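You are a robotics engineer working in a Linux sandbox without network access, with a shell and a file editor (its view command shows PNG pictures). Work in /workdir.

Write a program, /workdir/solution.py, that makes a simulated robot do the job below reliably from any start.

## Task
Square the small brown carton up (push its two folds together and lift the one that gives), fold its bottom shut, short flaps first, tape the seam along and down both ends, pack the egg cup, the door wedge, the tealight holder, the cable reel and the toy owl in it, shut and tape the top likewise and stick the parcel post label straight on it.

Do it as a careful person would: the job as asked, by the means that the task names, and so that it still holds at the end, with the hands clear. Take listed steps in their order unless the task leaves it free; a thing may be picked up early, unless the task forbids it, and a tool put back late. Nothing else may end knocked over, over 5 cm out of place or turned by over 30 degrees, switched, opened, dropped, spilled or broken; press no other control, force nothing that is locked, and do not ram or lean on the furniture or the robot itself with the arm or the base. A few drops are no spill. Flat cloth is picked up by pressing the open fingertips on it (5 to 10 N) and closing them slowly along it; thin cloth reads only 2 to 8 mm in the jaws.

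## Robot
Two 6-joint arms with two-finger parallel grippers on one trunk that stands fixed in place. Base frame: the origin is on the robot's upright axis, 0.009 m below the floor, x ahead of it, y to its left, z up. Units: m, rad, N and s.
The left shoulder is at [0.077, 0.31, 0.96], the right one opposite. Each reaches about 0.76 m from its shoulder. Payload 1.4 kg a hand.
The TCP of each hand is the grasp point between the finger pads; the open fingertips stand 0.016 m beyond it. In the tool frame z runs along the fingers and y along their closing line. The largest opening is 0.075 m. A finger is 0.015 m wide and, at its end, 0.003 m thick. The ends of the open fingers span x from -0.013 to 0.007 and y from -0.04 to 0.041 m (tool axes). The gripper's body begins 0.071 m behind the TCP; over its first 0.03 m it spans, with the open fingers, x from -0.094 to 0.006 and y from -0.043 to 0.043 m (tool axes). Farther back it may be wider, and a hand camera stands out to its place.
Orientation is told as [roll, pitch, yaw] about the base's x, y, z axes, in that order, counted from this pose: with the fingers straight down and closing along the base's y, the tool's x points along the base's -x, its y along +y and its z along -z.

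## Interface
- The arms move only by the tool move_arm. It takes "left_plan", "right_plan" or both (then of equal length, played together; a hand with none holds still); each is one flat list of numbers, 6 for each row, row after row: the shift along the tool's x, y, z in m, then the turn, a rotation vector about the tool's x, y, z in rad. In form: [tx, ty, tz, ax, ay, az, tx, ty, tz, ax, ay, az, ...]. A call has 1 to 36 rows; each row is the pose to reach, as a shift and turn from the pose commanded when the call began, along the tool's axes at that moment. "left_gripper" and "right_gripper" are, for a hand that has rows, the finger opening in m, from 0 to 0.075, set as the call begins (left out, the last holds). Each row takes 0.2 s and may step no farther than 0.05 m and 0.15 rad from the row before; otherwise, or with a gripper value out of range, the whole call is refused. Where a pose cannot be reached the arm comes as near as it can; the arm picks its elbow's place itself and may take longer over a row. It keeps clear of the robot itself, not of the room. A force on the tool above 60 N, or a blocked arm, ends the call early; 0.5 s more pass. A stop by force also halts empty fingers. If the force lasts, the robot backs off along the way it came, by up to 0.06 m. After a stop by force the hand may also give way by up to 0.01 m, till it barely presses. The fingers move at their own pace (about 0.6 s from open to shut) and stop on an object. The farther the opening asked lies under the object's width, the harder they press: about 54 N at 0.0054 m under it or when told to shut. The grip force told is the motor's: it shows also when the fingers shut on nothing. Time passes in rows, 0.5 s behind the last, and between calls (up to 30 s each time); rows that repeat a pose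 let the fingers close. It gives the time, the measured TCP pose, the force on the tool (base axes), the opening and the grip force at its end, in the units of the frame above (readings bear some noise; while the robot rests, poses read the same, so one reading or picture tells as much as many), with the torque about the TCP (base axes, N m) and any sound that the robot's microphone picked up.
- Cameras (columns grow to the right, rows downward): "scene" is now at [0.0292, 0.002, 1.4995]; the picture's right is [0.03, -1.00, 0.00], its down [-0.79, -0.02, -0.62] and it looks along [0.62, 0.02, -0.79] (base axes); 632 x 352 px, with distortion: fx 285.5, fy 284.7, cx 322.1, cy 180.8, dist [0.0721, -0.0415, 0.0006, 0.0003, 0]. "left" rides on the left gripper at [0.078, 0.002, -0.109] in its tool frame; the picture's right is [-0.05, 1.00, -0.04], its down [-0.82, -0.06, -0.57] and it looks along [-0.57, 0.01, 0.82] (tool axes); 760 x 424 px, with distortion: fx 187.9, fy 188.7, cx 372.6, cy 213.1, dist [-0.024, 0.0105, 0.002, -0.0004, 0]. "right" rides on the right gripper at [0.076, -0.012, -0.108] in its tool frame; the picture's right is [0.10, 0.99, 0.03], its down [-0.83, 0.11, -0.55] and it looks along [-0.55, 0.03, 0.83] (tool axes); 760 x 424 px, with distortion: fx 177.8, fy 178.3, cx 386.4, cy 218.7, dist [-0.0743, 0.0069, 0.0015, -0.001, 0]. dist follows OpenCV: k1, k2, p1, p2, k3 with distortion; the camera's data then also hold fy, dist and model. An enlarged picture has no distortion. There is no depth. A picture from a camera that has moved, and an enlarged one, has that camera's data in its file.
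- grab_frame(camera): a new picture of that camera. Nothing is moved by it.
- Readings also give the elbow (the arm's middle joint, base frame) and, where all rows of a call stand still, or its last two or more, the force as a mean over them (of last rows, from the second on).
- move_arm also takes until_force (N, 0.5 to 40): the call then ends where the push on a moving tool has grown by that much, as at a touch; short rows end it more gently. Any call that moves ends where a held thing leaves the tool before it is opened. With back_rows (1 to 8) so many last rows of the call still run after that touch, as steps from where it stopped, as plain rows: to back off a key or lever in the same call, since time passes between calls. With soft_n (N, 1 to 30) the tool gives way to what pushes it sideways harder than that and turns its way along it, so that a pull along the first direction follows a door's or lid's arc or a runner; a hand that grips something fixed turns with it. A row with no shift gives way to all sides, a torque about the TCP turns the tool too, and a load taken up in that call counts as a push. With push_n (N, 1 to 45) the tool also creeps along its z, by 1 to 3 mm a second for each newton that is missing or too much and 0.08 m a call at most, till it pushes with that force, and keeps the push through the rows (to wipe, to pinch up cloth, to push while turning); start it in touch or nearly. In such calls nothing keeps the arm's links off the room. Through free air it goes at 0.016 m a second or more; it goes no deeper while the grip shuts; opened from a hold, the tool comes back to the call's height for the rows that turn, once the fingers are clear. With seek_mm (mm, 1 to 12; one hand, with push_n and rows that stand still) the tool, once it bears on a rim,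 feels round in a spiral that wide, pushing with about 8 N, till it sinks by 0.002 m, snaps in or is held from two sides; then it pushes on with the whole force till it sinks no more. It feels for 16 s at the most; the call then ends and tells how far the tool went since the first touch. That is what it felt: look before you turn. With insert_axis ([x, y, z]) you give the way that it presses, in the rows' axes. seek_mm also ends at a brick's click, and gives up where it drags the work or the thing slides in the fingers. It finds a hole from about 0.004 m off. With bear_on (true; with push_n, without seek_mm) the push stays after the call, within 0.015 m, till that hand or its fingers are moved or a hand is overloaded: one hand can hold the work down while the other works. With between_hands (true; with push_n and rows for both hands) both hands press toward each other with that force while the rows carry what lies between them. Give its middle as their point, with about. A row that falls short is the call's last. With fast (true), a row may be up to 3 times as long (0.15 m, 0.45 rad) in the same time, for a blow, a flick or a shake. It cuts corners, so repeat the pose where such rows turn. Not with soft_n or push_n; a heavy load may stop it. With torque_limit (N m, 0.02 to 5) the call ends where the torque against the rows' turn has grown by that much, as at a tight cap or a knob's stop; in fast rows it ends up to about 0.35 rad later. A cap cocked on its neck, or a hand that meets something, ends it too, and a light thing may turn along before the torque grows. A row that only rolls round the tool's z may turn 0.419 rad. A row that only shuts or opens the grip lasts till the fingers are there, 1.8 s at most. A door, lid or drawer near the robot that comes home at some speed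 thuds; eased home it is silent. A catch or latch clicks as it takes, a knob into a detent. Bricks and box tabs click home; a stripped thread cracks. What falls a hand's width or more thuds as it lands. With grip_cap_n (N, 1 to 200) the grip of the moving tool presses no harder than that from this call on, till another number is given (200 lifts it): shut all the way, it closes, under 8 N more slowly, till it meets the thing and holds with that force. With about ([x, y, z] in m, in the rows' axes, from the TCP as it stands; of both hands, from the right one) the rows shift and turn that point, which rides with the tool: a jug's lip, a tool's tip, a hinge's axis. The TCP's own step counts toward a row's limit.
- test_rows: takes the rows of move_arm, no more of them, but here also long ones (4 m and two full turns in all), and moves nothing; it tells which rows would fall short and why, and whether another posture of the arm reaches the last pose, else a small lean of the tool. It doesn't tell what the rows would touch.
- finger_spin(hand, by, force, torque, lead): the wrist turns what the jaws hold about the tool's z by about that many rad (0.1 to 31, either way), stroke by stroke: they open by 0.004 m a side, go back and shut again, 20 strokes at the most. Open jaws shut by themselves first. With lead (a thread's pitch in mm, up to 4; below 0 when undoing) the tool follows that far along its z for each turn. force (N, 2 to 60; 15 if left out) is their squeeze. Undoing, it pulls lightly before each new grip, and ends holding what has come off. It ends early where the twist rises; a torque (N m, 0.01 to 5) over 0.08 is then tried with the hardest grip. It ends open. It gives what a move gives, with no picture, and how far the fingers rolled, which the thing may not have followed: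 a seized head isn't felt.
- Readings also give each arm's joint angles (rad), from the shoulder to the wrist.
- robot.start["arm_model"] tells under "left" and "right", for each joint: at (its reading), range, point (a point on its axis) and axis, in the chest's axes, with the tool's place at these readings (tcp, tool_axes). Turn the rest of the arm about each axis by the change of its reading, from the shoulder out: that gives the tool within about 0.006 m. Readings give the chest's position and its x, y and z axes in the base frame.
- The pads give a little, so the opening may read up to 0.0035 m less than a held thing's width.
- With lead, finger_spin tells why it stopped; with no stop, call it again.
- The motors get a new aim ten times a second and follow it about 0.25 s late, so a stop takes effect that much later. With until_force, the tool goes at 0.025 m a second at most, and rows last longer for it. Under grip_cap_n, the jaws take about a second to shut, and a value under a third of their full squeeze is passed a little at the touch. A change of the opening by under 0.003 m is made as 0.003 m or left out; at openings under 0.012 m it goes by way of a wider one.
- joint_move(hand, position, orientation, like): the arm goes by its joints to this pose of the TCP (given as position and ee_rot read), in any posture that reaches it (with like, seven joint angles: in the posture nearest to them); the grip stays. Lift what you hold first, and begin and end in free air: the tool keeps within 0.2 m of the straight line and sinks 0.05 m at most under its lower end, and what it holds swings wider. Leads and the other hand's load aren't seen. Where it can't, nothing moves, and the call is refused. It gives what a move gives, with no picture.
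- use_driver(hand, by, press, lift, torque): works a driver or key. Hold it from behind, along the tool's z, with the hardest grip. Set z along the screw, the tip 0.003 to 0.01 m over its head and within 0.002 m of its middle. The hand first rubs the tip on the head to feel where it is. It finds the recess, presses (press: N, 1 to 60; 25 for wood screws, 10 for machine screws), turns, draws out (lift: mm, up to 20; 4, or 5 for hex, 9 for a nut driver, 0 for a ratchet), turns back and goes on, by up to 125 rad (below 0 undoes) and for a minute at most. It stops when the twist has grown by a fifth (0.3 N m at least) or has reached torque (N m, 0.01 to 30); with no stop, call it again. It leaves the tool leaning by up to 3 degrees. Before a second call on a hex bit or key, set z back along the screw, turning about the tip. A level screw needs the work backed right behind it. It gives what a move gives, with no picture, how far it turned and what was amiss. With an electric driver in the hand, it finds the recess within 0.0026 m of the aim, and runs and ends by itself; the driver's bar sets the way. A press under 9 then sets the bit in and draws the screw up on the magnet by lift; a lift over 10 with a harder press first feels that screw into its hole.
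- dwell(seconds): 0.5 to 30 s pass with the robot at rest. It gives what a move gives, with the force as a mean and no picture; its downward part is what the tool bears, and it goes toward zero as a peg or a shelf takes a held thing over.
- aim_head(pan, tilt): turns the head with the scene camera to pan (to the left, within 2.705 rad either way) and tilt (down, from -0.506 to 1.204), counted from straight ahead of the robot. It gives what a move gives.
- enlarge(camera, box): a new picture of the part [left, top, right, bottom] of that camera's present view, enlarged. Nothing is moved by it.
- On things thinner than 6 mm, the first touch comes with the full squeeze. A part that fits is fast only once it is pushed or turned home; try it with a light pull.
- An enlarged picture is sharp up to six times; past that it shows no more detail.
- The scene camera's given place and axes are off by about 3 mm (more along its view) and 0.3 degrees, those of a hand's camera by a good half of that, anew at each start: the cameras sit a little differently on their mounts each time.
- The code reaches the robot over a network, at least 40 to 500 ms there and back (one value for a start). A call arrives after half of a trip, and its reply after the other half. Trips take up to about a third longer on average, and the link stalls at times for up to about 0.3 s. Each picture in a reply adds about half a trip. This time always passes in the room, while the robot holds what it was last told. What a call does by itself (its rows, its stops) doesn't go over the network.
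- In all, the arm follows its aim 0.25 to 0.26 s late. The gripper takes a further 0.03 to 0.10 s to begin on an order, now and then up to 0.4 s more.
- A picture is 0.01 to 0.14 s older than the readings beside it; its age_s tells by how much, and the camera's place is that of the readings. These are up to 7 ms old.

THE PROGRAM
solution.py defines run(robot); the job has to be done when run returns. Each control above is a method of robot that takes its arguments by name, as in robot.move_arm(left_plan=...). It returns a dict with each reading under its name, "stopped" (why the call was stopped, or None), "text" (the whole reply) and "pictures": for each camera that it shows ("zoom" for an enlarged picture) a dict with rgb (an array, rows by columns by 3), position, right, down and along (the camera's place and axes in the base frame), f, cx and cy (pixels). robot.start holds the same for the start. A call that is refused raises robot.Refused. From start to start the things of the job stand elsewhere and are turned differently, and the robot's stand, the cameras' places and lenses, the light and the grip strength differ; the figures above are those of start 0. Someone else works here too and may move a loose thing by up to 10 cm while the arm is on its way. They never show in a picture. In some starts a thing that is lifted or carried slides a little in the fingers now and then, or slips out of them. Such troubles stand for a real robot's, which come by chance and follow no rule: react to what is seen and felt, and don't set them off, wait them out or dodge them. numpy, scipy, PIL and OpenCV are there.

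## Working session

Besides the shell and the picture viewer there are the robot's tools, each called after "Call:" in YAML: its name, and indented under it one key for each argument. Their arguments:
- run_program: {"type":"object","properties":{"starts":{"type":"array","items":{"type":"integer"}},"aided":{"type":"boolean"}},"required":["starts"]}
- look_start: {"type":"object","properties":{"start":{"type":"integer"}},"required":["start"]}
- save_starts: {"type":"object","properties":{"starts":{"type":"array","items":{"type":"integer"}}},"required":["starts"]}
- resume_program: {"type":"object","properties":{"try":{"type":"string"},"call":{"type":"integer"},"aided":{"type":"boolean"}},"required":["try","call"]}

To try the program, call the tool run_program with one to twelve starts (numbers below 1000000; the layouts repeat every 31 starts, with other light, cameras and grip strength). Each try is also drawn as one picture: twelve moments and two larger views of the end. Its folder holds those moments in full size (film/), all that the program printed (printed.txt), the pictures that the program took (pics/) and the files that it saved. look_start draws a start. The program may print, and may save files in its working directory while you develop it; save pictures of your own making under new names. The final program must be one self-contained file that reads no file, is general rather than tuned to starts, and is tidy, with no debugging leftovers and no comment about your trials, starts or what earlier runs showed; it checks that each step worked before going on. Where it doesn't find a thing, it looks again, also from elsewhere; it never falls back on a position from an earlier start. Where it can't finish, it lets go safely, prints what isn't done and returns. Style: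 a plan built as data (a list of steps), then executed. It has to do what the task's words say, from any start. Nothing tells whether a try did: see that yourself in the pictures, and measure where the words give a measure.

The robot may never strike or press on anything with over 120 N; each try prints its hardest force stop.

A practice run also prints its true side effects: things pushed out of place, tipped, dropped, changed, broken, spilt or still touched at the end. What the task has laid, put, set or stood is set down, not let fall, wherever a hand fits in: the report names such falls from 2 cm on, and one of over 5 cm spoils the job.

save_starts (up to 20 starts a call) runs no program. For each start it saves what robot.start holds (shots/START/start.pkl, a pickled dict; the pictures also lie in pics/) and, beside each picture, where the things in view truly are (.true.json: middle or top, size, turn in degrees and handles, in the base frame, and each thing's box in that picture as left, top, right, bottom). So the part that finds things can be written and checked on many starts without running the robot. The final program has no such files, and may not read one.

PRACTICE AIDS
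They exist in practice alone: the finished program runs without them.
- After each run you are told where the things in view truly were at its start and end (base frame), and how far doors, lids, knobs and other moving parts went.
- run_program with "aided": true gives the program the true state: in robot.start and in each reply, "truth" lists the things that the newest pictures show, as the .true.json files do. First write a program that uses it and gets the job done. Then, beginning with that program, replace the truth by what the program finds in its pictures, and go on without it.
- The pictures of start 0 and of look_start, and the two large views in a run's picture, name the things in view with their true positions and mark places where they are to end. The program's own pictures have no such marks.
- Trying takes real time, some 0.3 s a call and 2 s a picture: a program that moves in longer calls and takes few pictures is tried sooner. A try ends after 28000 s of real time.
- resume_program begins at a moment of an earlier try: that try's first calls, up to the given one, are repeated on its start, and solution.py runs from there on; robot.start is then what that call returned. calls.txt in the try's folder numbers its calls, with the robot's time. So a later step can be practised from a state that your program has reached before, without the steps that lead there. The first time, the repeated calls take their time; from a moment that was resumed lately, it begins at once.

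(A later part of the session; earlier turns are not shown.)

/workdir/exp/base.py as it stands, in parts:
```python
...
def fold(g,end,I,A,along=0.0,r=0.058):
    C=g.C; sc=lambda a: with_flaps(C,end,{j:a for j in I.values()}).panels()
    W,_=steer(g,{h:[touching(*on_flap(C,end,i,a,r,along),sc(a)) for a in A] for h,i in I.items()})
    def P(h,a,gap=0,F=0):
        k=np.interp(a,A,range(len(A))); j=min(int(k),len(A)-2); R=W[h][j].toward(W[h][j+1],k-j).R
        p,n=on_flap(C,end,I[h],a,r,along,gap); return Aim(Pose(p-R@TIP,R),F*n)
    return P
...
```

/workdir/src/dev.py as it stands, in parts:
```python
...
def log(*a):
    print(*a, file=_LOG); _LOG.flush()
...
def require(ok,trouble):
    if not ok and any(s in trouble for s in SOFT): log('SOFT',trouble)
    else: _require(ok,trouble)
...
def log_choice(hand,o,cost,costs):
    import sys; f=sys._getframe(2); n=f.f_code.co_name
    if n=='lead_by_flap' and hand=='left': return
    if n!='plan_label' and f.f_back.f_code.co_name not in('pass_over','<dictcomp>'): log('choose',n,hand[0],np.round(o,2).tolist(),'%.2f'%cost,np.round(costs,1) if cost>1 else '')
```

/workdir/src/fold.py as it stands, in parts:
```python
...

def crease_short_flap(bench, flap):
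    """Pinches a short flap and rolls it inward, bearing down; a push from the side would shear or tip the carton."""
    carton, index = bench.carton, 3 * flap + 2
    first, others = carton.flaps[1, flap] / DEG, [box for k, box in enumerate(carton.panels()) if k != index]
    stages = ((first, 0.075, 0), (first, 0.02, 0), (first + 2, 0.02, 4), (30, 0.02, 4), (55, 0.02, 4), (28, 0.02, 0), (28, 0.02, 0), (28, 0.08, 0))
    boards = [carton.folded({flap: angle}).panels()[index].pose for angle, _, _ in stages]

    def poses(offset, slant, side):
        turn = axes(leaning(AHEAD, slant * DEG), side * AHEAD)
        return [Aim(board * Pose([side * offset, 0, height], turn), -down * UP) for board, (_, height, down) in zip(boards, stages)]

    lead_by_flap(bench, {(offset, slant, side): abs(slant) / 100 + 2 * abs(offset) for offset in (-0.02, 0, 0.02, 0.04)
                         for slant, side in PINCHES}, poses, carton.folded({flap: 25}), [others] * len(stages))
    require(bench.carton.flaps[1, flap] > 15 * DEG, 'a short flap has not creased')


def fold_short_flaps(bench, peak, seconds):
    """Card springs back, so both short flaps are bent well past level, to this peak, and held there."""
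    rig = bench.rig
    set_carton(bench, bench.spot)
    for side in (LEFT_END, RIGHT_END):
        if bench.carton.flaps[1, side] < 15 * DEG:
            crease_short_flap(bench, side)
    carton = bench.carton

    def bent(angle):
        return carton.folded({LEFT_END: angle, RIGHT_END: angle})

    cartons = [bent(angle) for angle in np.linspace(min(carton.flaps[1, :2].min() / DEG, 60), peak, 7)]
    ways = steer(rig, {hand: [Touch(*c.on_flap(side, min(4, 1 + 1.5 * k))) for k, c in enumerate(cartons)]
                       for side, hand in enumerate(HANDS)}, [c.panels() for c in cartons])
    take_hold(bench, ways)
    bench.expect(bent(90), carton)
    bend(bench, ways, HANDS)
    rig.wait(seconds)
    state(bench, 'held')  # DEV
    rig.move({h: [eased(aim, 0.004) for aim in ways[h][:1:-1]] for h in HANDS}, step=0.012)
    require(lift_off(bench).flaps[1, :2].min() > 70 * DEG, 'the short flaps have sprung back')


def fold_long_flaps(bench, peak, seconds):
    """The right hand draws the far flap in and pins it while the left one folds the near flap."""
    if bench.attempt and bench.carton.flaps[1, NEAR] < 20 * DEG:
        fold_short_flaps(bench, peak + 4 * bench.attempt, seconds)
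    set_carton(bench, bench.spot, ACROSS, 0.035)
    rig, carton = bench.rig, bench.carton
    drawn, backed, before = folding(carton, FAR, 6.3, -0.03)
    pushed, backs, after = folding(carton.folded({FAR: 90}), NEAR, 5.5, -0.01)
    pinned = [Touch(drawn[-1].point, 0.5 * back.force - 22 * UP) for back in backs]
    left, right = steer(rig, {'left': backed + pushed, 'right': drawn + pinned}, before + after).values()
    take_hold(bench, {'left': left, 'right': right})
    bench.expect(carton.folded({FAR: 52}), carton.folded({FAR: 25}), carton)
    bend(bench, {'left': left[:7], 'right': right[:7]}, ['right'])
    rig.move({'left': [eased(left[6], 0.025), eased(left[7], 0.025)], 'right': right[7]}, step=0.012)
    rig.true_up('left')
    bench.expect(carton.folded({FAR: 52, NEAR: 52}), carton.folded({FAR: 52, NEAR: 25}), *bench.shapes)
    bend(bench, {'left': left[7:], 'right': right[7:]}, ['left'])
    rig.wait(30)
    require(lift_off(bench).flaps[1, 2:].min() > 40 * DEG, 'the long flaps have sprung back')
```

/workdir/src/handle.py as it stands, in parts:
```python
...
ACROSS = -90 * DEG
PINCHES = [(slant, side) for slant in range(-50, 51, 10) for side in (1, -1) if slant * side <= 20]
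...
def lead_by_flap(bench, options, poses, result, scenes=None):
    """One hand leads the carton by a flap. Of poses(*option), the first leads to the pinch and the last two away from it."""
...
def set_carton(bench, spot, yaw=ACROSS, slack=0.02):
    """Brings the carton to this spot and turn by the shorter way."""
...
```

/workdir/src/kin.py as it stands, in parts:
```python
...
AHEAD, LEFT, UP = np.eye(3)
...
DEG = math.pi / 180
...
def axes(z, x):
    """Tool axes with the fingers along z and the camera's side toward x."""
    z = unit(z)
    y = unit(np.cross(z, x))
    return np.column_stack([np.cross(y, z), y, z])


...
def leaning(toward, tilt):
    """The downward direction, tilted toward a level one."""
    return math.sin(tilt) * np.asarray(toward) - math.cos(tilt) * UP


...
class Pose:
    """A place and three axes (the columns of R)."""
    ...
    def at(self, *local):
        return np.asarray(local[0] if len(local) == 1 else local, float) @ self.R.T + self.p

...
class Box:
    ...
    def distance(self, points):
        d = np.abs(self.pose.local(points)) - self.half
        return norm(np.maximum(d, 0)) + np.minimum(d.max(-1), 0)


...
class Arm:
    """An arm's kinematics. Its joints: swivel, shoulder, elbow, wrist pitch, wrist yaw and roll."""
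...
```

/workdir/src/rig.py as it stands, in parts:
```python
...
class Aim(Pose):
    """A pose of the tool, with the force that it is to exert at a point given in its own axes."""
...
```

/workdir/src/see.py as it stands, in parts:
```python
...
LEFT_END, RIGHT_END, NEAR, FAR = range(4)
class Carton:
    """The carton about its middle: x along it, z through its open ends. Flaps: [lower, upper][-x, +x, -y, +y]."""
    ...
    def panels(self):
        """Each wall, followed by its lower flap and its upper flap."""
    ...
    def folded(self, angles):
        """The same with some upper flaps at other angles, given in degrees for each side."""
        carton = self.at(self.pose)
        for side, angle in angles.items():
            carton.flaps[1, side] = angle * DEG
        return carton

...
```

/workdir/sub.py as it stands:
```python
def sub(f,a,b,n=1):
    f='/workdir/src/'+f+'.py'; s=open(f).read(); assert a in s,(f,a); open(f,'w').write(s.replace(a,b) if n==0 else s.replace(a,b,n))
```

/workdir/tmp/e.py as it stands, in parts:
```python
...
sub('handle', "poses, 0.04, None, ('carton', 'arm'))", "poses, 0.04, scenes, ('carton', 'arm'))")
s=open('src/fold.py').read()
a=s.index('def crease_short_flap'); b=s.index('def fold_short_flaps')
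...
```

```bash
cd /workdir && cat src/tape.py src/carry.py
```

```text
from carry import *  # LOCAL

# ---------------------------------------------------------------- taping

ROLLER, ROLLER_RADIUS = vec(0.235, -0.033, 0), 0.0125


def carrying(lean, roll=0, side=-1):
    """The hand on the gun's handle, with its camera toward the roller (side 1) or away from it."""
    return Pose([0.03, 0, -0.006], rot(AHEAD, roll * DEG) @ axes(leaning(AHEAD, lean * DEG), side * AHEAD))


TAPING = carrying(5, 0, 1)


def take_gun(bench, grasp):
    take_up(bench, 'right', 'tape gun', bench.find_gun, lambda gun: gun * grasp, 0.023, 200)


def move_gun(bench, place):
    gun = bench.find_gun()
    options = {(lean, roll, side): abs(lean - 10) / 100 + abs(roll) / 15 for roll in range(-32, 33, 8)
               for side, leans in ((-1, range(15, 46, 5)), (1, range(-25, 26, 5))) for lean in leans}
    best, _ = choose(bench.rig, 'right', options, lambda *o: [(end * carrying(*o)).moved(z * UP) for end in (gun, place) for z in (0, 0.07)],
                     0.05, None, ('tape gun', 'table', 'arm'))
    take_gun(bench, carrying(*best))
    lay_down(bench, 'right', place * carrying(*best))
    bench.rig.park()
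    gun = bench.find_gun()
    require(norm(gun.p - place.p) < 0.025 and gun.angle_to(place) < 10 * DEG, 'the tape gun is not where it was laid')


def gun_place(bench, grasps, left_limit):
    """A place for the gun, right of this limit, where the hand can take it in these grasps; gives its cost too."""
    def place(x, y, yaw):
        return level_pose(x, y, bench.level + GUN_HEIGHT, yaw * DEG)

    def unfit(gun):
        inset = bench.table.local(gun.at([(0.057, 0, 0), (0.129, 0.0265, 0), (0.15, 0, 0)]))[:, :2].min()
        leftmost = max(box.corners()[:, 1].max() for box in gun_boxes(gun))
        return 20 * shortfall(inset, 0.075) + 10 * shortfall(left_limit - leftmost, 0.09) + abs(bearing(gun.R[:, 0]) + 2) / 10

    options = itertools.product(np.arange(0.28, 0.6, 0.02), np.arange(-0.76, -0.48, 0.02), range(-130, -40, 8))
    best, cost = choose(bench.rig, 'right', {option: unfit(place(*option)) for option in options},
                        lambda *o: [(place(*o) * grasp).moved(z * UP) for grasp in grasps for z in (0, 0.07)],
                        0.05, None, ('tape gun', 'table', 'carton', 'arm'))
    return place(*best), cost


def lay_gun_aside(bench):
    """Clears the flat carton's right fold, if possible with the gun lying ready for taping."""
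    bench.squaring_place = squaring_place(bench)
    limit = min(fold.at(right_fold(0))[1] for fold in (left_fold(bench), bench.squaring_place))
    place, cost = gun_place(bench, [TAPING, carrying(15)], limit)
    bench.gun_rest = place if cost < 1.5 else None
    move_gun(bench, bench.gun_rest or gun_place(bench, [carrying(25)], limit)[0])


def lay_gun_ready(bench):
    if bench.gun_rest is None:
        place = gun_place(bench, [TAPING, carrying(15)], bench.packing_spot[1] - 0.12)[0]
        move_gun(bench, place)
        bench.gun_rest = place


def put_gun_back(bench):
    rig = bench.rig
    rig.obstacles['its place'] = gun_boxes(bench.gun_home)
    spot = bench.free_spot(bench.carton.pose.p, 0.16, 0.11, ['carton'])
    del rig.obstacles['its place']
    set_carton(bench, spot, bearing(bench.carton.pose.R[:, 0]))
    rig.park()
    move_gun(bench, bench.gun_home)


def lay_strip(bench):
    """The left hand holds the flaps shut while the gun rolls up the right end and along the seam, past its middle."""
    rig, lid = bench.rig, bench.carton.lid()
    way = -lid.R[:, 0]
    wall = -Carton.LENGTH / 2 - Carton.BOARD - ROLLER_RADIUS

    def holding(height, force, turn, tilt):
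        toward = rot(UP, turn * DEG) @ -way
        return Aim(fingertips(lid.at(-0.085, 0, height), leaning(toward, tilt * DEG), -toward), -force * UP)

    def rolling(along, height, lean, push=0.0, press=0.0):
        axle = np.cross(UP, way)
        x = rot(axle, lean * DEG) @ -UP
        R = np.column_stack([x, np.cross(axle, x), axle])
        gun = Pose(lid.at(-along, 0, height) - R @ ROLLER, R)
        return Aim(gun * TAPING, push * way - press * UP, TAPING.local(ROLLER))

    def roll(*aims):
        rig.move({'right': list(aims)}, step=0.008, turn=0.06, rest=2)
        state(bench, np.round(lid.local((rig.pose('right') * TAPING.inv()).at(ROLLER)), 4))  # DEV

    hold, _ = choose(rig, 'left', {(turn, tilt): abs(turn) / 60 + abs(tilt - 40) / 50 for turn in (0, 10, 20, 30) for tilt in (35, 45, 55, 65)},
                     lambda *o: [holding(0.075, 0, *o), holding(0, 0, *o)], 0.06, None, ('carton', 'arm'))
    bring(rig, {'left': holding(0.075, 0, *hold), 'right': rolling(wall - 0.025, -0.06, -25)}, {'left': 0.06, 'right': None})
    bench.confirm_carton()
    bench.confirm_load('right')
    stages = [(0.045, 0), (0.03, 10), (0.002, 18), (0.002, 24)] if bench.carton.flaps[1, NEAR] < 80 * DEG else [(0.002, 0), (0.002, 22)]
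    rig.move({'left': [holding(*stage, *hold) for stage in stages]}, step=0.01, rest=1)
    state(bench, ('holding', np.round(lid.local(rig.pose('left').at(TIP)), 4)))  # DEV
    require(lid.local(rig.pose('left').at(TIP))[2] < 0.025, 'the flaps do not go down')
    bench.expect(bench.carton.folded(dict.fromkeys(range(4), 90)), bench.carton)
    roll(rolling(wall, -0.06, -25), rolling(wall, -0.06, -25, 4))
    roll(rolling(wall, -0.01, -25, 4), rolling(wall + 0.003, 0.005, -25, 2), rolling(wall + 0.01, 0.02, -20), rolling(-0.104, 0.018, -10))
    roll(rolling(-0.104, ROLLER_RADIUS, 0), rolling(-0.104, ROLLER_RADIUS, 0, 0, 7), rolling(0.03, ROLLER_RADIUS, 0, 1, 7))
    roll(rolling(0.03, 0.03, -5), rolling(0.01, 0.145, -25))
    rig.move({'left': [holding(0.002, 0, *hold), holding(0.07, 0, *hold)]}, step=0.012)


def tape_end(bench):
    """Tapes the right end and its half of the seam, and looks at the strip through the right hand's camera."""
    rig = bench.rig
    set_carton(bench, bench.spot, ACROSS, 0.035)
    rig.park()
    take_gun(bench, TAPING)
    lay_strip(bench)
    rig.park('left')
    lay_down(bench, 'right', bench.gun_rest * TAPING)
    carton = bench.find_carton()
    lid = carton.lid()
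    seam = lid.at([(x, 0, 0) for x in np.linspace(0, 0.1, 6)])
    end = lid.at([(Carton.LENGTH / 2 + Carton.BOARD, 0, -z) for z in (0.015, 0.025, 0.035)])
    view = bench.hand_view('right', np.vstack([seam, end]), unit(lid.R[:, 0] + UP), carton.panels())
    rig.park()
    for name, points in (('seam', seam), ('end', end)):
        require(taped_share(view, bench.level, points, lid.R[:, 1]) > 0.65, 'the tape has not stuck to the ' + name)
from fold import *  # LOCAL

# ---------------------------------------------------------------- taking things up and laying them down


def take_up(bench, hand, name, find, grip, width, squeeze):
    """Comes over a thing, looks once more from there, and lifts it. grip(thing) is the hand's pose on what find() gave."""
    rig, pose, opening = bench.rig, grip(find()), min(0.075, width + 0.03)
    rig.travel(hand, pose.moved(0.07 * UP), opening)
    planned, pose = pose, grip(find(hand))
    log('hover', name, np.round((pose.p - planned.p) * 1000), '%.1f' % (pose.angle_to(planned) / DEG))  # DEV
    require(norm(pose.p - planned.p) < 0.02 and pose.angle_to(planned) < 20 * DEG, 'the %s has been moved' % name)
    rig.move({hand: pose.moved(0.04 * UP)}, step=0.015)
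    rig.true_up(hand)
    rig.move({hand: pose}, step=0.012, rest=1)
    rig.grip(hand, 0, 7, grip_cap_n=squeeze)
    log('take', hand, name, rig.width(hand), '%.4f' % width, np.round((rig.pose(hand).p - pose.p) * 1000))  # DEV
    if abs(rig.width(hand) - width) > 0.3 * width:
        rig.grip(hand, opening)
        raise Failed('the %s is not in the hand' % name)
    bench.hold(hand, name, pose)
    rig.move({hand: pose.moved(0.07 * UP)}, step=0.015, rest=1)


def lay_down(bench, hand, pose):
    """Sets what the hand holds down on the table, with the hand in this pose."""
    rig = bench.rig
    rig.travel(hand, pose.moved(0.05 * UP))
    bench.confirm_load(hand)
    rig.move({hand: pose.moved(-0.003 * UP)}, step=0.008, rest=1)
    bench.let_go(hand, pose)
    rig.move({hand: pose.moved(-0.002 * UP)}, rest=2)
    rig.grip(hand, min(0.075, rig.width(hand) + 0.035))
    rig.move({hand: pose.moved(0.075 * UP)}, step=0.015)
```

```bash
cd /workdir && python3 - <<'E'
from sub import sub
s=open('src/fold.py').read()
a=s.index('def crease_short_flap'); b=s.index('def fold_short_flaps')
s=s[:a]+'''def crease(bench, flap, peak, force):
    """Pinches an upright flap and rolls it in to this peak, bearing down; a push would shear, slide or tip the carton."""
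    carton, index, first, rest = bench.carton, 3 * flap + 2, bench.carton.flaps[1, flap] / DEG, peak / 2
    if first > 15:
        return
    stages = [(first, 0.075, 0), (first, 0.02, 0), (first + 2, 0.02, force), (rest, 0.02, force), (peak, 0.02, force),
              (rest, 0.02, 0), (rest, 0.02, 0), (rest, 0.08, 0)]
    boards = [carton.folded({flap: angle}).panels()[index] for angle, _, _ in stages]

    def poses(place, slant, side):
        turn = axes(leaning(AHEAD, slant * DEG), side * AHEAD)
        return [Aim(board.pose * Pose([side * place * board.half[0], 0, height], turn), -down * UP)
                for board, (_, height, down) in zip(boards, stages)]

    options = {(place, slant, side): abs(slant) / 100 + place / 8 for place in (0, 0.25, 0.5, 0.75)
               for slant, side in PINCHES + [(-60, 1), (60, -1)]}
    others = [box for k, box in enumerate(carton.panels()) if k != index]
    lead_by_flap(bench, options, poses, carton.folded({flap: rest - 3}), [others] * len(stages))
    require(bench.carton.flaps[1, flap] > 15 * DEG, 'a flap has not creased')


'''+s[b:]
s=s.replace("""        if bench.carton.flaps[1, side] < 15 * DEG:
            crease_short_flap(bench, side)
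""","""        crease(bench, side, 55, 4)
""")
s=s.replace("""    set_carton(bench, bench.spot, ACROSS, 0.035)
""","""    set_carton(bench, bench.spot, ACROSS, 0.035)
    crease(bench, NEAR, 66, 9)
""")
s=s.replace("if bench.attempt and bench.carton.flaps[1, NEAR] < 20 * DEG:","if bench.attempt and bench.carton.flaps[1, 2:].max() < 15 * DEG:")
open('src/fold.py','w').write(s)
sub('dev',"    if n=='lead_by_flap' and hand=='left': return\n","")
E
./mk FAILS=3 STOP=9 && CL=1.3 LIM=6 ./dry 3 12 6 0 9 2 | grep -v 1000; grep -h "lead" tmp/fake{3,12,0,9}/log.txt | awk 'NR%1==0' | grep -B2 -A0 "^lead" | tail -0; for s in 3 12 0 9; do grep -A99 "long bottom" tmp/fake$s/log.txt | grep lead; done
```

```text
3 sim 550 s, cpu 10 s 
  lead_by_flap l [25, 60, 50, -1] 1.72 [0. 0. 0. 0. 0. 0. 0. 0.9] 
  lead_by_flap l [0.75, 60.0, -1.0] 17.55 [ 0. 0. 0. 0. 16.2 0. 0. 0. ] 
12 sim 583 s, cpu 11 s 
  square_up r [30, 35] 2.32 [1.8 0. 0. ] 
  lead_by_flap l [25, 60, 50, -1] 1.37 [0. 0. 0. 0. 0. 0. 0. 0.6] 
  lead_by_flap l [0.75, 60.0, -1.0] 17.60 [ 0. 0. 0. 0. 16.3 0. 0. 0. ] 
6 sim 546 s, cpu 11 s 
  lead_by_flap l [25, 60, 50, -1] 1.52 [0. 0. 0. 0. 0. 0. 0. 0.7] 
  lead_by_flap l [0.75, 60.0, -1.0] 17.55 [ 0. 0. 0. 0. 16.2 0. 0. 0. ] 
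0 sim 602 s, cpu 12 s 
  gun_place r [0.5, -0.56, -98.0] 6.59 [0.4 0.4 0.4 1. ] 
  slide l [50, 20] 2.73 [1.9 0.8 0. 0. ] 
  gun_place r [0.5, -0.54, -90.0] 2.59 [1.1 1.1 0.1 0.5] 
  lead_by_flap l [0, -50, 1] 1.79 [0.6 0. 0. 0. 1.2] 
9 sim 605 s, cpu 18 s 
  squaring [0.35 -0.17 0.74 102.5] [0.41 -0.21 0.74 83.0] 2.22 
  square_up r [60, 35] 2.74 [1.9 0. 0. ] 
  lead_by_flap r [25, 70, 20, 1] 2.42 [1.8 0.7 0. 0. 0. 0. 0. 0.1] 
2 sim 546 s, cpu 12 s 
  lead_by_flap l [0.75, 60.0, -1.0] 17.55 [ 0. 0. 0. 0. 16.2 0. 0. 0. ] 
choose lead_by_flap l [0.75, 60.0, -1.0] 17.55 [ 0.   0.   0.   0.  16.2  0.   0.   0. ]
choose lead_by_flap r [0, -10, -1] 1187.65 [   1.2    0.1    0.1 1000.  1000.  1000.  1000.  1000. ]
lead left 17.55
choose lead_by_flap l [0.75, 60.0, -1.0] 17.60 [ 0.   0.   0.   0.  16.3  0.   0.   0. ]
choose lead_by_flap r [0, 0, -1] 1187.55 [   1.1    0.     0.1 1000.  1000.  1000.  1000.  1000. ]
lead left 17.60
choose lead_by_flap l [0.75, 60.0, -1.0] 1075.76 [   0.     0.     0.     0.6 1000.     0.6    0.6 1000. ]
choose lead_by_flap r [0.25, -10.0, -1.0] 1187.69 [   1.3    0.     0.2 1000.  1000.  1000.  1000.  1000. ]
lead left 1075.76
choose lead_by_flap l [0.75, 60.0, -1.0] 17.41 [ 0.   0.   0.   0.  16.1  0.   0.   0.3]
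choose lead_by_flap r [0.25, -10.0, -1.0] 1187.69 [   1.3    0.1    0.1 1000.  1000.  1000.  1000.  1000. ]
lead left 17.41
```

```bash
cd /workdir && cat > tmp/q.py <<'E'
import sys; sys.path.insert(0,'src')
from tools import *
A=Arm('left'); c=Carton(Pose([0,0,0]),90*DEG).folded({0:88,1:88})
finger=A.FINGER+[0,0.001,0,0]; L=np.vstack([finger,finger*[1,-1,1,1],A.HAND])
others=[b for k,b in enumerate(c.panels()) if k!=8]
for hgt in(.015,.025):
 for ang in (55,60,66,72):
  out=[]
  for off in (.07,.08,.09):
    for sl in range(40,91,10):
      P=c.folded({2:ang}).panels()[8].pose*Pose([-off,0,hgt],axes(leaning(AHEAD,sl*DEG),-AHEAD-UP))
      g=np.min([b.distance(P.at(L[:,:3])) for b in others],0)-L[:,3]
      out.append('%d/%d:%d'%(off*100,sl,g.min()*1000))
  print(hgt,ang,*out[6:])
E
python3 tmp/q.py; grep -h "spots" runs/05[4-6]*/log.txt tmp/fake*/log.txt | sed 's/.*spots//' | sort | uniq | tr '\n' ' '
```

```text
0.015 55 8/40:-20 8/50:-20 8/60:-9 8/70:10 8/80:17 8/90:14 9/40:-20 9/50:-19 9/60:0 9/70:16 9/80:18 9/90:16
0.015 60 8/40:-14 8/50:-15 8/60:-9 8/70:6 8/80:12 8/90:9 9/40:-14 9/50:-15 9/60:0 9/70:12 9/80:14 9/90:12
0.015 66 8/40:-19 8/50:-20 8/60:-9 8/70:2 8/80:5 8/90:3 9/40:-19 9/50:-19 9/60:-4 9/70:9 9/80:8 9/90:7
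0.015 72 8/40:-17 8/50:-17 8/60:-9 8/70:0 8/80:0 8/90:-2 9/40:-17 9/50:-17 9/60:-8 9/70:3 9/80:2 9/90:1
0.025 55 8/40:-13 8/50:-11 8/60:-9 8/70:4 8/80:19 8/90:19 9/40:-10 9/50:-11 9/60:-1 9/70:11 9/80:24 9/90:22
0.025 60 8/40:-18 8/50:-10 8/60:-8 8/70:0 8/80:15 8/90:14 9/40:-13 9/50:-10 9/60:-7 9/70:7 9/80:19 9/90:17
0.025 66 8/40:-20 8/50:-16 8/60:-14 8/70:-4 8/80:9 8/90:7 9/40:-16 9/50:-16 9/60:-11 9/70:5 9/80:12 9/90:11
0.025 72 8/40:-18 8/50:-14 8/60:-16 8/70:-5 8/80:2 8/90:0 9/40:-14 9/50:-14 9/60:-11 9/70:4 9/80:5 9/90:4
 [ 0.365 -0.28 ] [ 0.37 -0.4 ]  [ 0.365 -0.28 ] [ 0.37 -0.4 ] [ 0.435 -0.19 ]  [ 0.37  -0.195] [ 0.37  -0.315]  [ 0.37 -0.19] [ 0.37 -0.31]  [ 0.37 -0.19] [ 0.37 -0.31] [ 0.43 -0.19]  [ 0.37 -0.19] [ 0.37 -0.31] [ 0.435 -0.195]  [ 0.375 -0.19 ] [ 0.37 -0.31] [ 0.415 -0.235]  [ 0.39 -0.19] [ 0.37 -0.31]  [ 0.39 -0.23] [ 0.37 -0.35]  [ 0.405 -0.19 ] [ 0.38 -0.31] [ 0.435 -0.19 ]  [ 0.41 -0.19] [ 0.39 -0.31]  [ 0.425 -0.19 ] [ 0.42  -0.295]  [ 0.435 -0.215] [ 0.425 -0.335]  [ 0.44 -0.19] [ 0.42 -0.31]  [ 0.45  -0.165] [ 0.45  -0.265]  [ 0.47  -0.185] [ 0.465 -0.305]  [ 0.48 -0.19] [ 0.48 -0.3 ] [ 0.47 -0.21] 
```

```bash
cd /workdir && python3 - <<'E'
from sub import sub
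sub('fold',"def crease(bench, flap, peak, force):","def crease(bench, flap, peak, force, offsets, pinches):")
sub('fold',"""[(first, 0.075, 0), (first, 0.02, 0), (first + 2, 0.02, force), (rest, 0.02, force), (peak, 0.02, force),
              (rest, 0.02, 0), (rest, 0.02, 0), (rest, 0.08, 0)]""","""[(first, 0.05, 0), (first, 0, 0), (first + 2, 0, force), (rest, 0, force), (peak, 0, force), (rest, 0, 0), (rest, 0, 0), (rest, 0.055, 0)]""")
sub('fold',"""    def poses(place, slant, side):""","""    def poses(offset, slant, side):""")
sub('fold',"""[side * place * board.half[0], 0, height], turn), -down * UP)
                for board, (_, height, down) in""","""[side * offset, 0, 0.022 + rise], turn), -down * UP) for board, (_, rise, down) in""")
sub('fold',"""    options = {(place, slant, side): abs(slant) / 100 + place / 8 for place in (0, 0.25, 0.5, 0.75)
               for slant, side in PINCHES + [(-60, 1), (60, -1)]}""","""    options = {(offset, slant, side): abs(slant) / 100 + 2 * abs(offset) for offset in offsets for slant, side in pinches}""")
sub('fold',"crease(bench, side, 55, 4)","crease(bench, side, 55, 4, (-0.02, 0, 0.02, 0.04), PINCHES)")
sub('fold',"crease(bench, NEAR, 66, 9)","crease(bench, NEAR, 66, 9, (0.08, 0.088), [(-side * slant, side) for slant in (72, 80, 88) for side in (1, -1)])")
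sub('dev',"    if n!='plan_label'","    if n=='lead_by_flap': return\n    if n!='plan_label'")
sub('handle',"log('lead', hand, '%.2f' % picks[hand][1])","log('choose lead', hand, np.round(picks[hand][0], 3).tolist(), '%.2f' % picks[hand][1])")
E
./mk FAILS=3 STOP=9 && CL=1.3 LIM=6 ./dry 3 12 0 9 19 5 14 15| grep 'sim\|lead\|XX\|steer'
```

```text
3 sim 549 s, cpu 9 s 
  lead left [0.08, 72.0, -1.0] 3.75
12 sim 584 s, cpu 10 s 
  lead left [0.08, 72.0, -1.0] 3.77
0 sim 600 s, cpu 11 s 
  lead right [0.02, -20.0, 1.0] 1.34 
  fold the short bottom: steer 9.1 l 0,0,1,2,3,19,39 r 1,0,1,0,1,2,10 
  lead left [0.08, 72.0, -1.0] 3.90
9 sim 603 s, cpu 16 s 
  lead right [25, 70, 20, 1] 2.42 
  fold the short bottom: steer 8.7 l 0,0,0,1,2,19,39 r 2,0,0,0,1,2,2 
  lead left [0.08, 72.0, -1.0] 3.75 
  fold the long bottom: steer 13.1 l 2,2,2,2,2,2,2,1,1,1,1,1,1,2 r 1,1,1,1,1,0,0,0,0,0,0,0,0,0
19 sim 574 s, cpu 12 s 
  fold the short bottom: steer 8.5 l 0,0,1,1,2,12,38 r 1,0,0,0,1,4,10 
  lead left [0.08, 72.0, -1.0] 3.90
5 sim 585 s, cpu 11 s 
  fold the short bottom: steer 6.9 l 0,0,0,1,2,5,17 r 1,0,0,0,1,1,10 
  lead left [0.08, 72.0, -1.0] 3.94
14 sim 548 s, cpu 14 s 
  lead right [25, 70, 20, 1] 1.60 
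  fold the short bottom: steer 7.1 l 0,0,0,1,2,4,20 r 1,0,0,0,1,4,12 
  lead left [0.08, 72.0, -1.0] 3.75
15 sim 541 s, cpu 13 s 
  lead left [0.08, 72.0, -1.0] 3.75
```

```bash
cd /workdir && python3 - <<'E'
from sub import sub
sub('handle',"poses, 0.04, scenes,","poses, 0.003, scenes,")
E
./mk FAILS=3 STOP=9 && CL=1.0 LIM=6 ./dry 12 0 | grep 'sim\|lead\|XX'; ./mk FAILS=2 STOP=13 "SOFT=has not stuck,not to be seen in the carton" RESUME=058_start12:163 && ./dry 12
```

```text
12 sim 592 s, cpu 12 s 
  lead right [0.02, 20.0, -1.0] 1.02
0 sim 600 s, cpu 13 s 
  lead right [0.02, -20.0, 1.0] 1.34 
  lead right [0.02, 20.0, -1.0] 1.02 
12
```

Call:
resume_program:
  try: "058_start12"
  call: 163
  aided: true

```text
start 12: the program ran to its end; ended at 980 s after 158 calls; force stops 0; side effects: none; picture: runs/059_start12/film.png
truly, at the start (base frame, m): small brown carton middle [0.482, -0.196, 0.734], turned -92.0 degrees; egg cup middle [0.453, 0.039, 0.757], turned 60.0 degrees; small brown carton inside top [0.437, -0.195, 0.811], turned -92.0 degrees; door wedge middle [0.616, 0.042, 0.752], turned -98.0 degrees; tealight holder middle [0.532, 0.125, 0.752], turned 60.0 degrees; cable reel middle [0.513, 0.06, 0.749], turned 42.0 degrees; toy owl middle [0.471, 0.114, 0.756], turned -12.0 degrees; parcel post label middle [0.728, -0.091, 0.808], turned -84.0 degrees; small brown carton back bottom flap middle [0.386, -0.342, 0.744], turned to 0.0 degrees (shut 90.0, open 0.0); small brown carton front bottom flap middle [0.393, -0.193, 0.734], turned to 0.0 degrees (shut 90.0, open 0.0); small brown carton left bottom flap middle [0.398, -0.158, 0.741], turned to 0.0 degrees (shut 90.0, open 0.0); small brown carton back wall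 middle [0.475, -0.346, 0.744], turned to 178.0 degrees (shut 90.0, open 0.0); small brown carton left wall middle [0.483, -0.161, 0.741], turned to 2.0 degrees (shut 90.0, open 0.0); small brown carton back top flap middle [0.564, -0.35, 0.744], turned to 0.0 degrees (shut 90.0, open 0.0); small brown carton front top flap middle [0.57, -0.2, 0.734], turned to 0.0 degrees (shut 90.0, open 0.0); small brown carton left top flap middle [0.568, -0.165, 0.741], turned to 0.0 degrees (shut 90.0, open 0.0)
truly, at the end (base frame, m): small brown carton middle [0.31, -0.316, 0.785], turned 98.0 degrees; egg cup middle [0.453, 0.039, 0.757], turned 60.0 degrees; small brown carton inside top [0.386, -0.306, 0.74], turned 98.0 degrees; door wedge middle [0.616, 0.042, 0.752], turned -98.0 degrees; cable reel middle [0.513, 0.06, 0.749], turned 42.0 degrees; parcel post label middle [0.728, -0.091, 0.808], turned -84.0 degrees; small brown carton front top flap middle [0.31, -0.316, 0.874], turned to 0.1 degrees (shut 90.0, open 0.0); small brown carton left top flap middle [0.402, -0.414, 0.87], turned to 0.9 degrees (shut 90.0, open 0.0); small brown carton left wall middle [0.402, -0.414, 0.785], turned to 88.5 degrees (shut 90.0, open 0.0); small brown carton left bottom flap middle [0.395, -0.377, 0.74], turned to 92.4 degrees (shut 90.0, open 0.0); blue tape gun middle [0.377, -0.723, 0.762], turned -121.0 degrees; small brown carton right top flap middle [0.37, -0.193, 0.87], turned to 0.1 degrees (shut 90.0, open 0.0); small brown carton back top flap middle [0.463, -0.291, 0.874], turned to -1.2 degrees (shut 90.0, open 0.0)
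truly, parts that move: small brown carton back bottom flap turns from 90 (shut) to 0 (open) degrees: 0 at the start, -2.9 to 90.5 on the way, 90.4 at the end; small brown carton front bottom flap turns from 90 (shut) to 0 (open) degrees: 0 at the start, -2.6 to 90.5 on the way, 90.4 at the end; small brown carton left bottom flap turns from 90 (shut) to 0 (open) degrees: 0 at the start, -0.1 to 152.8 on the way, 92.4 at the end; small brown carton back wall turns from 90 (shut) to 0 (open) degrees: 178 at the start, 91.5 to 178 on the way, 91.5 at the end; small brown carton left wall turns from 90 (shut) to 0 (open) degrees: 2 at the start, 2 to 88.5 on the way, 88.5 at the end; small brown carton back top flap turns from 90 (shut) to 0 (open) degrees: 0 at the start, -15.5 to 1.5 on the way, -1.2 at the end; small brown carton front top flap turns from 90 (shut) to 0 (open) degrees: 0 at the start, -1.5 to 1 on the way, 0.1 at the end; small brown carton left top flap turns from 90 (shut) to 0 (open) degrees: 0 at the start, 0 to 0.9 on the way, 0.9 at the end
turn the carton over: the right arm finds no free way
```

```bash
cd /workdir; A='[bf]bf' ./lg 059_start12 150 | grep -v '^carton\|^ true' | sed -E 's/\[0\.[0-9]+, [-0-9., ]+\]//' | cut -c1-130 | head -90
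```

```text
runs/059_start12
===== fold the long bottom flaps attempt 0 call 163 t 488.8 cpu 1
choose lead left  0.88
>> 0.002 [0.3 -0.9 -2.9] [-0.1 -0.2 1.9]  -86.0 90 bbf=-2 fbf=32
steer 3.0 l 1,1,1,1,1,1,1,1,1,1,1,1,1,4 r 1,0,0,0,1,0,0,0,0,0,0,0,0,0
>> 1.1 1.2 gain 1.00 [-1 -1 6] [3 0.1 0.1] [-3.3 -0.2 -1.5]  -87.0 90 bbf=13 fbf=29
>> 2.3 2.8 gain 1.00 [-1 3 2] [5 -0.1 -0.2] [-4.8 0.2 -0.8]  -88.0 89 bbf=34 fbf=29
>> 3.9 3.2 gain 1.00 [-1 3 1] [3.9 0.1 0.5] [-6.1 1 -3.1]  -96.0 90 bbf=35 fbf=29
>> 4.3 3.5 gain 1.10 [-1 2 0] [3.8 0.1 0.5] [-6 1.2 -3.4]  -96.0 90 bbf=41 fbf=29
>> 4.6 4.0 gain 1.21 [-1 1 0] [4.1 -0.3 0.3] [-4.9 1.3 -4.9]  -96.0 90 bbf=50 fbf=29
>> 5.1 4.9 gain 1.33 [-1 0 0] [3.4 -0.3 0.2] [-4.2 1.3 -4.4]  -96.0 90 bbf=66 fbf=29
>> 6.0 5.9 gain 1.33 [-1 -3 0] [1.9 -0.5 0 ] [-2.3 0.9 -7.1]  -97.0 90 bbf=85 fbf=29
>> 1.1 1.2 gain 1.00 [2 -6 1] [4 -1.3 -2.5] [-2.2 0 -20.7]  -97.0 90 bbf=90 fbf=39
>> 2.3 2.8 gain 1.00 [2 -5 2] [3.6 -0.7 -3.6] [-2.5 0 -21.2]  -97.0 90 bbf=90 fbf=55
>> 3.9 4.5 gain 1.00 [4 -2 1] [4.3 -1.9 -5 ] [-1.8 0.1 -21.5]  -97.0 90 bbf=90 fbf=71
>> 5.6 6.0 gain 1.00 [0 2 1] [2.7 -1.8 -6.2] [-1.1 0.1 -21 ]  -97.0 90 bbf=90 fbf=90
>> 6.0 6.0 gain 1.00 [0 3 2] [3.2 -2.7 -7.9] [-1 0.1 -20.2]  -97.0 90 bbf=90 fbf=90
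===== tape the bottom seam from one end attempt 0 call 199 t 614.9 cpu 6
gun [0.403 -0.639 0.764 58.4] 0.0008
gun None 1.0000
gun None 1.0000
gun [0.403 -0.639 0.764 58.3] 0.0008
gun [0.404 -0.639 0.764 58.3] 0.0008
hover tape gun [0 0 0] 0.1
take right tape gun 0.021 0.023 [2 -1 6]
choose lay_strip l [0, 45] 0.10 
>> ('holding', ([-0.0994, -0.009 , -0.004 ])) [0 -0.6 -22 ] [-0.4 -0.1 -0.4]  -99.0 90 bbf=90 fbf=90
>> [0.122 0.002 -0.051] [0 -0.6 -22.1] [3 4.6 -2.8]  -99.0 90 bbf=90 fbf=90
 !! heard: rip
>> [0.100 0.008 0.022] [0 -0.6 -22.1] [-4.6 -0.7 2.9]  -99.0 90 bbf=90 fbf=90
 !! heard: rip, rip, rip, rip
>> [-0.031 0.000 0.012] [0 -0.6 -22.1] [0.1 0.9 -7 ]  -99.0 90 bbf=90 fbf=90
 !! heard: snap
>> [-0.013 0.006 0.153 ] [0 -0.7 -22.2] [-0.8 0.2 -0.6]  -99.0 90 bbf=90 fbf=90
tape [0.33 0.37 0.38 0.36 0.35 0.3 ]
tape [0.6 0.56 0.47]
===== turn the carton end for end attempt 0 call 230 t 709.4 cpu 7
tape [0.29 0.29 0.28 0.28]
tape [-0.01 -0.01 -0.01 -0.01]
steer 0.4 l 0,0,0,1 r 0,0,0,0
tape [0.28 0.28 0.27 0.28]
tape [0 -0.01 -0.02 -0.01]
steer 0.9 l 1,0,0,0,1,1 r 1,1,0,0,1,1
tape [0 -0.01 -0.01 -0.01]
tape [0.29 0.28 0.29 0.29]
steer 0.8 l 0,0,0,0 r 2,1,1,0
===== tape the bottom seam from the other end attempt 0 call 260 t 798.0 cpu 13
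gun [0.402 -0.640 0.764 57.9] 0.0009
gun None 1.0000
gun None 1.0000
gun [0.402 -0.640 0.764 57.9] 0.0008
gun [0.402 -0.640 0.764 57.9] 0.0009
hover tape gun [0 0 0] 0.0
take right tape gun 0.021 0.023 [1 -2 4]
choose lay_strip l [0, 45] 0.10 
>> ('holding', ([-0.0954, -0.0029, -0.002])) [0.2 -1 -22.7] [-0.2 0.1 0.3]  96.0 90 bbf=90 fbf=90
>> [0.122 0.001 -0.055] [0.3 -0.8 -22.3] [-0.2 3.9 -1.1]  96.0 90 bbf=90 fbf=90
 !! heard: rip
>> [0.105 0.009 0.029] [0.3 -0.8 -22.4] [1.2 0.7 -3.4]  96.0 90 bbf=90 fbf=90
 !! heard: rip, rip, rip
>> [-0.031 0 0.012 ] [0.3 -0.8 -22.4] [-0.7 0.9 -6.8]  96.0 90 bbf=90 fbf=90
 !! heard: snap
>> [-0.010 0.005 0.151] [0.3 -0.8 -22.4] [-1.3 -0.2 -0.2]  96.0 90 bbf=90 fbf=90
tape [0.71 0.73 0.75 0.74 0.73 0.72]
tape [0.63 0.63 0.63]
===== turn the carton over attempt 0 call 293 t 896.2 cpu 15
steer 0.9 l 0,0,0,0,0,0 r 1,1,1,2,1,1
>> (1, [([-3, 0, -11]), ([-5, 7, -6])]) [0.3 -6.4 0.3] [-1.9 5.9 1.2]  97.0 80 bbf=90 fbf=90?
>> (2, [([-1, -1, -13]), ([-3, 7, -6])]) [0.6 -7.1 0.7] [-2.8 5.8 1.6]  96.0 56 bbf=90 fbf=90?
>> (3, [([1, -1, 0]), ([-2, 6, 1])]) [0.3 -7.3 0.8] [-1.3 5.8 0.4]  94.0 7 bbf=90 fbf=90?
>> (4, [([-1, -1, -2]), ([-3, 7, 2])]) [0.5 -7.3 0.8] [-0.9 5.8 0.2]  94.0 6 bbf=90 fbf=90?
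>> (5, [([-1, -2, 3]), ([-3, 6, 3])]) [0.6 -7.1 0.9] [-0.6 6.4 -0.2]  95.0 0 bbf=90 fbf=90?
choose lead right [25, 80, 20, 1] 1.11
XXXXX the right arm finds no free way call 306
>> [-0.6 -0.2 -1.8] [-1.4 -0.6 0.3]  95.0 0 bbf=90 fbf=90
===== turn the carton over attempt 1 call 309 t 940.6 cpu 24
choose lead right [25, 80, 20, 1] 1.21
>> 0.002 [-0.6 -0.2 -1.8] [1.2 -1.2 -1.7]  96.0 79 bbf=90 fbf=90?
===== pack the egg cup attempt 0 call 320 t 976.5 cpu 26
```

```bash
cd /workdir && ./mk FAILS=3 "SOFT=has not stuck,not to be seen in the carton" RESUME=059_start12:320 && ./dry 12; ALL=1 ./zs 059_start12 3 500 202 204; cat src/pack.py
```

```text
12
2
from tape import *  # LOCAL

# ---------------------------------------------------------------- packing

# Where each thing goes on the carton's floor, the tilt at which the hand fits in with it there,
# and how high over its foot the fingertips can still hold it, which keeps them off the tray's rim.
SLOTS = {'egg cup': (0.005, -0.008, 0, 0.014), 'door wedge': (0.053, 0.034, 30, 0.013), 'tealight holder': (-0.056, -0.034, 32, 0.008),
         'cable reel': (0.058, -0.032, 32, 0.012), 'toy owl': (-0.04, 0.038, 22, 0.011)}


def gripping(item, yaw, tilt, roll=0, height=0.009, along=0.0):
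    """The hand on a thing from above, tilted toward its camera's side, which faces this yaw in the thing's axes."""
    side = item.pose.R @ heading(yaw * DEG)
    R = rot(side, roll * DEG) @ axes(leaning(-side, tilt * DEG), side)
    height = max(height, 0.003 + abs(R[2, 1]) * (item.half[1] + 0.015))
    return Pose(item.pose.at(along, 0, height - 0.016 * R[2, 2] - item.half[2]), R)


def grip_yaws(bench, name, item):
    """The sides that a thing can be taken from, each with how little room the fingertips have there."""
    yaws, others = {}, [box for other, box in bench.items.items() if other != name]
    for yaw in (0, 180) if item.half[0] > 1.5 * item.half[1] else range(0, 360, 15):
        tips = item.pose.at(np.outer((-1, 1), (item.half[1] + 0.014) * heading((yaw + 90) * DEG)))
        gaps = [np.maximum(box.distance(tips), norm((tips - box.pose.p)[:, :2]) - box.half[0]).min() for box in others]
        gaps.append(abs((bench.tray.half - np.abs(bench.tray.pose.local(tips)))[:, :2].min()) if bench.tray.distance(item.pose.p) > 0.03
                    else max(0, (bench.tray.half - np.abs(bench.tray.pose.local(tips)))[:, :2].min()))
        yaws[yaw] = min(shortfall(min(gaps), 0.012), 2)
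    return yaws, others


def grip_for_packing(bench, name, item):
    """The right hand's best side for a thing, at the tilt that it is packed with, and its cost."""
    tilt, (yaws, others) = SLOTS[name][2], grip_yaws(bench, name, item)
    return choose(bench.rig, 'right', {(yaw, tilt): cost for yaw, cost in yaws.items()},
                  lambda *o: [gripping(item, *o), gripping(item, *o).moved(0.07 * UP)], 0.075, [others] * 2, ('table', 'tray', 'arm', *ITEMS))


def take_item(bench, hand, name, *grip):
    take_up(bench, hand, name, lambda hand=None: bench.find_item(name, hand), lambda item: gripping(item, *grip),
            2 * bench.items[name].half[1], 14)


def pass_over(bench, name):
    """The left hand sets a thing down where the right one reaches it."""
    rig, item = bench.rig, bench.items[name]
    yaws, others = grip_yaws(bench, name, item)
    spot = bench.free_spot(bench.packing_spot + (0.01, 0.22), 0.07, 0.06, [name])
    hold = SLOTS[name][3], 0.8 * (item.half[1] - item.half[0])

    def set_down(turn):
        return Box(level_pose(*spot, bench.level + item.half[2], turn * DEG), item.half)

    def best(options, pose):
        return choose(rig, 'left', options, lambda *o: [pose(*o), pose(*o).moved(0.07 * UP)], 0.075,
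                      [others + rig.obstacles['table'] + [bench.tray]] * 2, ('table', 'tray', 'arm', *ITEMS))[0]

    grip = best({(yaw, tilt, roll, *hold): abs(tilt - 15) / 100 + abs(roll) / 30 + yaws[yaw]
                 for yaw in yaws for tilt in range(-20, 56, 6) for roll in range(-40, 41, 10)}, lambda *o: gripping(item, *o))
    turn, = best({(turn - grip[0],): grip_for_packing(bench, name, set_down(turn))[1] for turn in range(45, 256, 15)},
                 lambda turn: gripping(set_down(turn), *grip))
    take_item(bench, 'left', name, *grip)
    lay_down(bench, 'left', gripping(set_down(turn), *grip))
    rig.park()


def way_in(bench, pose):
    """Poses that lead down to this one in the carton, keeping the hand off its flaps as far as there is room."""
    rig, carton = bench.rig, bench.carton
    middles, radii = rig.balls('right', rig.arm['right'].inverse([pose])[0][0])
    local, inner = carton.pose.local(middles), vec(Carton.LENGTH, Carton.WIDTH) / 2
    way = []
    for lift, margins in ((0.2, (.03, .03)), (0.16, (.03, .03)), (0.125, (.02, .03)), (0.09, (.02, .02)), (0.06, (.02, .01))):
        low = local[:, 2] - radii + min(lift, 0.16) < Carton.HEIGHT / 2 + Carton.FLAP + 0.02
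        least = margins - inner - (local[low, :2] - radii[low, None]).min(0)
        most = inner - margins - (local[low, :2] + radii[low, None]).max(0)
        shift = np.where(least < most, np.clip(0, least, most), (least + most) / 2)
        way.append(pose.moved(carton.pose.R @ np.r_[shift, lift]))
    return way + [pose.moved(0.045 * UP), pose.moved(-0.003 * UP)]


def put_in(bench, name):
    rig, carton, half = bench.rig, bench.carton, bench.items[name].half
    x, y, tilt, _ = SLOTS[name]
    slot = Box(Pose(np.r_[carton.pose.at(x, y, 0)[:2], bench.level + 0.008 + half[2]], carton.lid().R), half)
    way = way_in(bench, gripping(slot, 180 * (x > 0), tilt).turned(carton.pose.R[:, 0], 4.5 * y))
    rig.travel('right', way[0])
    bench.confirm_carton()
    bench.confirm_load('right')
    gone = way[:1]
    try:
        for pose in way[1:]:
            rig.move({'right': pose}, step=0.012, rest=1)
            state(bench, np.round((rig.pose('right').p - pose.p) * 1000))  # DEV
            require(rig.pose('right').p[2] < pose.p[2] + 0.018, 'the hand has caught on the carton')
            gone.append(pose)
        rig.grip('right', min(0.075, rig.width('right') + 0.012))
        bench.let_go('right', way[-1])
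    finally:
        rig.move({'right': gone[::-1]}, step=0.015)


def is_packed(bench, name):
    """Whether the right hand's camera sees the thing in the carton."""
    carton = bench.carton
    floor = carton.pose.at([(x, y, -0.02) for x in (-0.07, 0, 0.07) for y in (-0.04, 0.04)])
    view = bench.hand_view('right', floor, UP, carton.panels())
    bench.rig.park()
    found = patches(view, opened(coloured(view, bench.level, ITEMS[name][0]), 3), floor[0, 2], 0.0003, 0.008)
    log('packed?', name, [(np.round(carton.pose.local(p.pose.p)[:2], 3), round(p.area, 4)) for p in found], true_item(bench, name))  # DEV
    return any(np.all(np.abs(carton.pose.local(patch.pose.p)[:2]) < (0.115, 0.08)) for patch in found)


def pack(bench, name):
    if not (bench.attempt and is_packed(bench, name)):
        set_carton(bench, bench.packing_spot, ACROSS, 0.035)
        bench.rig.park()
        grip, cost = grip_for_packing(bench, name, bench.find_item(name))
        if cost > 0.6:
            pass_over(bench, name)
            grip, cost = grip_for_packing(bench, name, bench.find_item(name))
        take_item(bench, 'right', name, *grip)
        bench.find_carton()
        put_in(bench, name)
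        require(is_packed(bench, name), 'the %s is not to be seen in the carton' % name)
    del bench.items[name]
    bench.rig.obstacles.pop(name, None)
    bench.find_carton()
```

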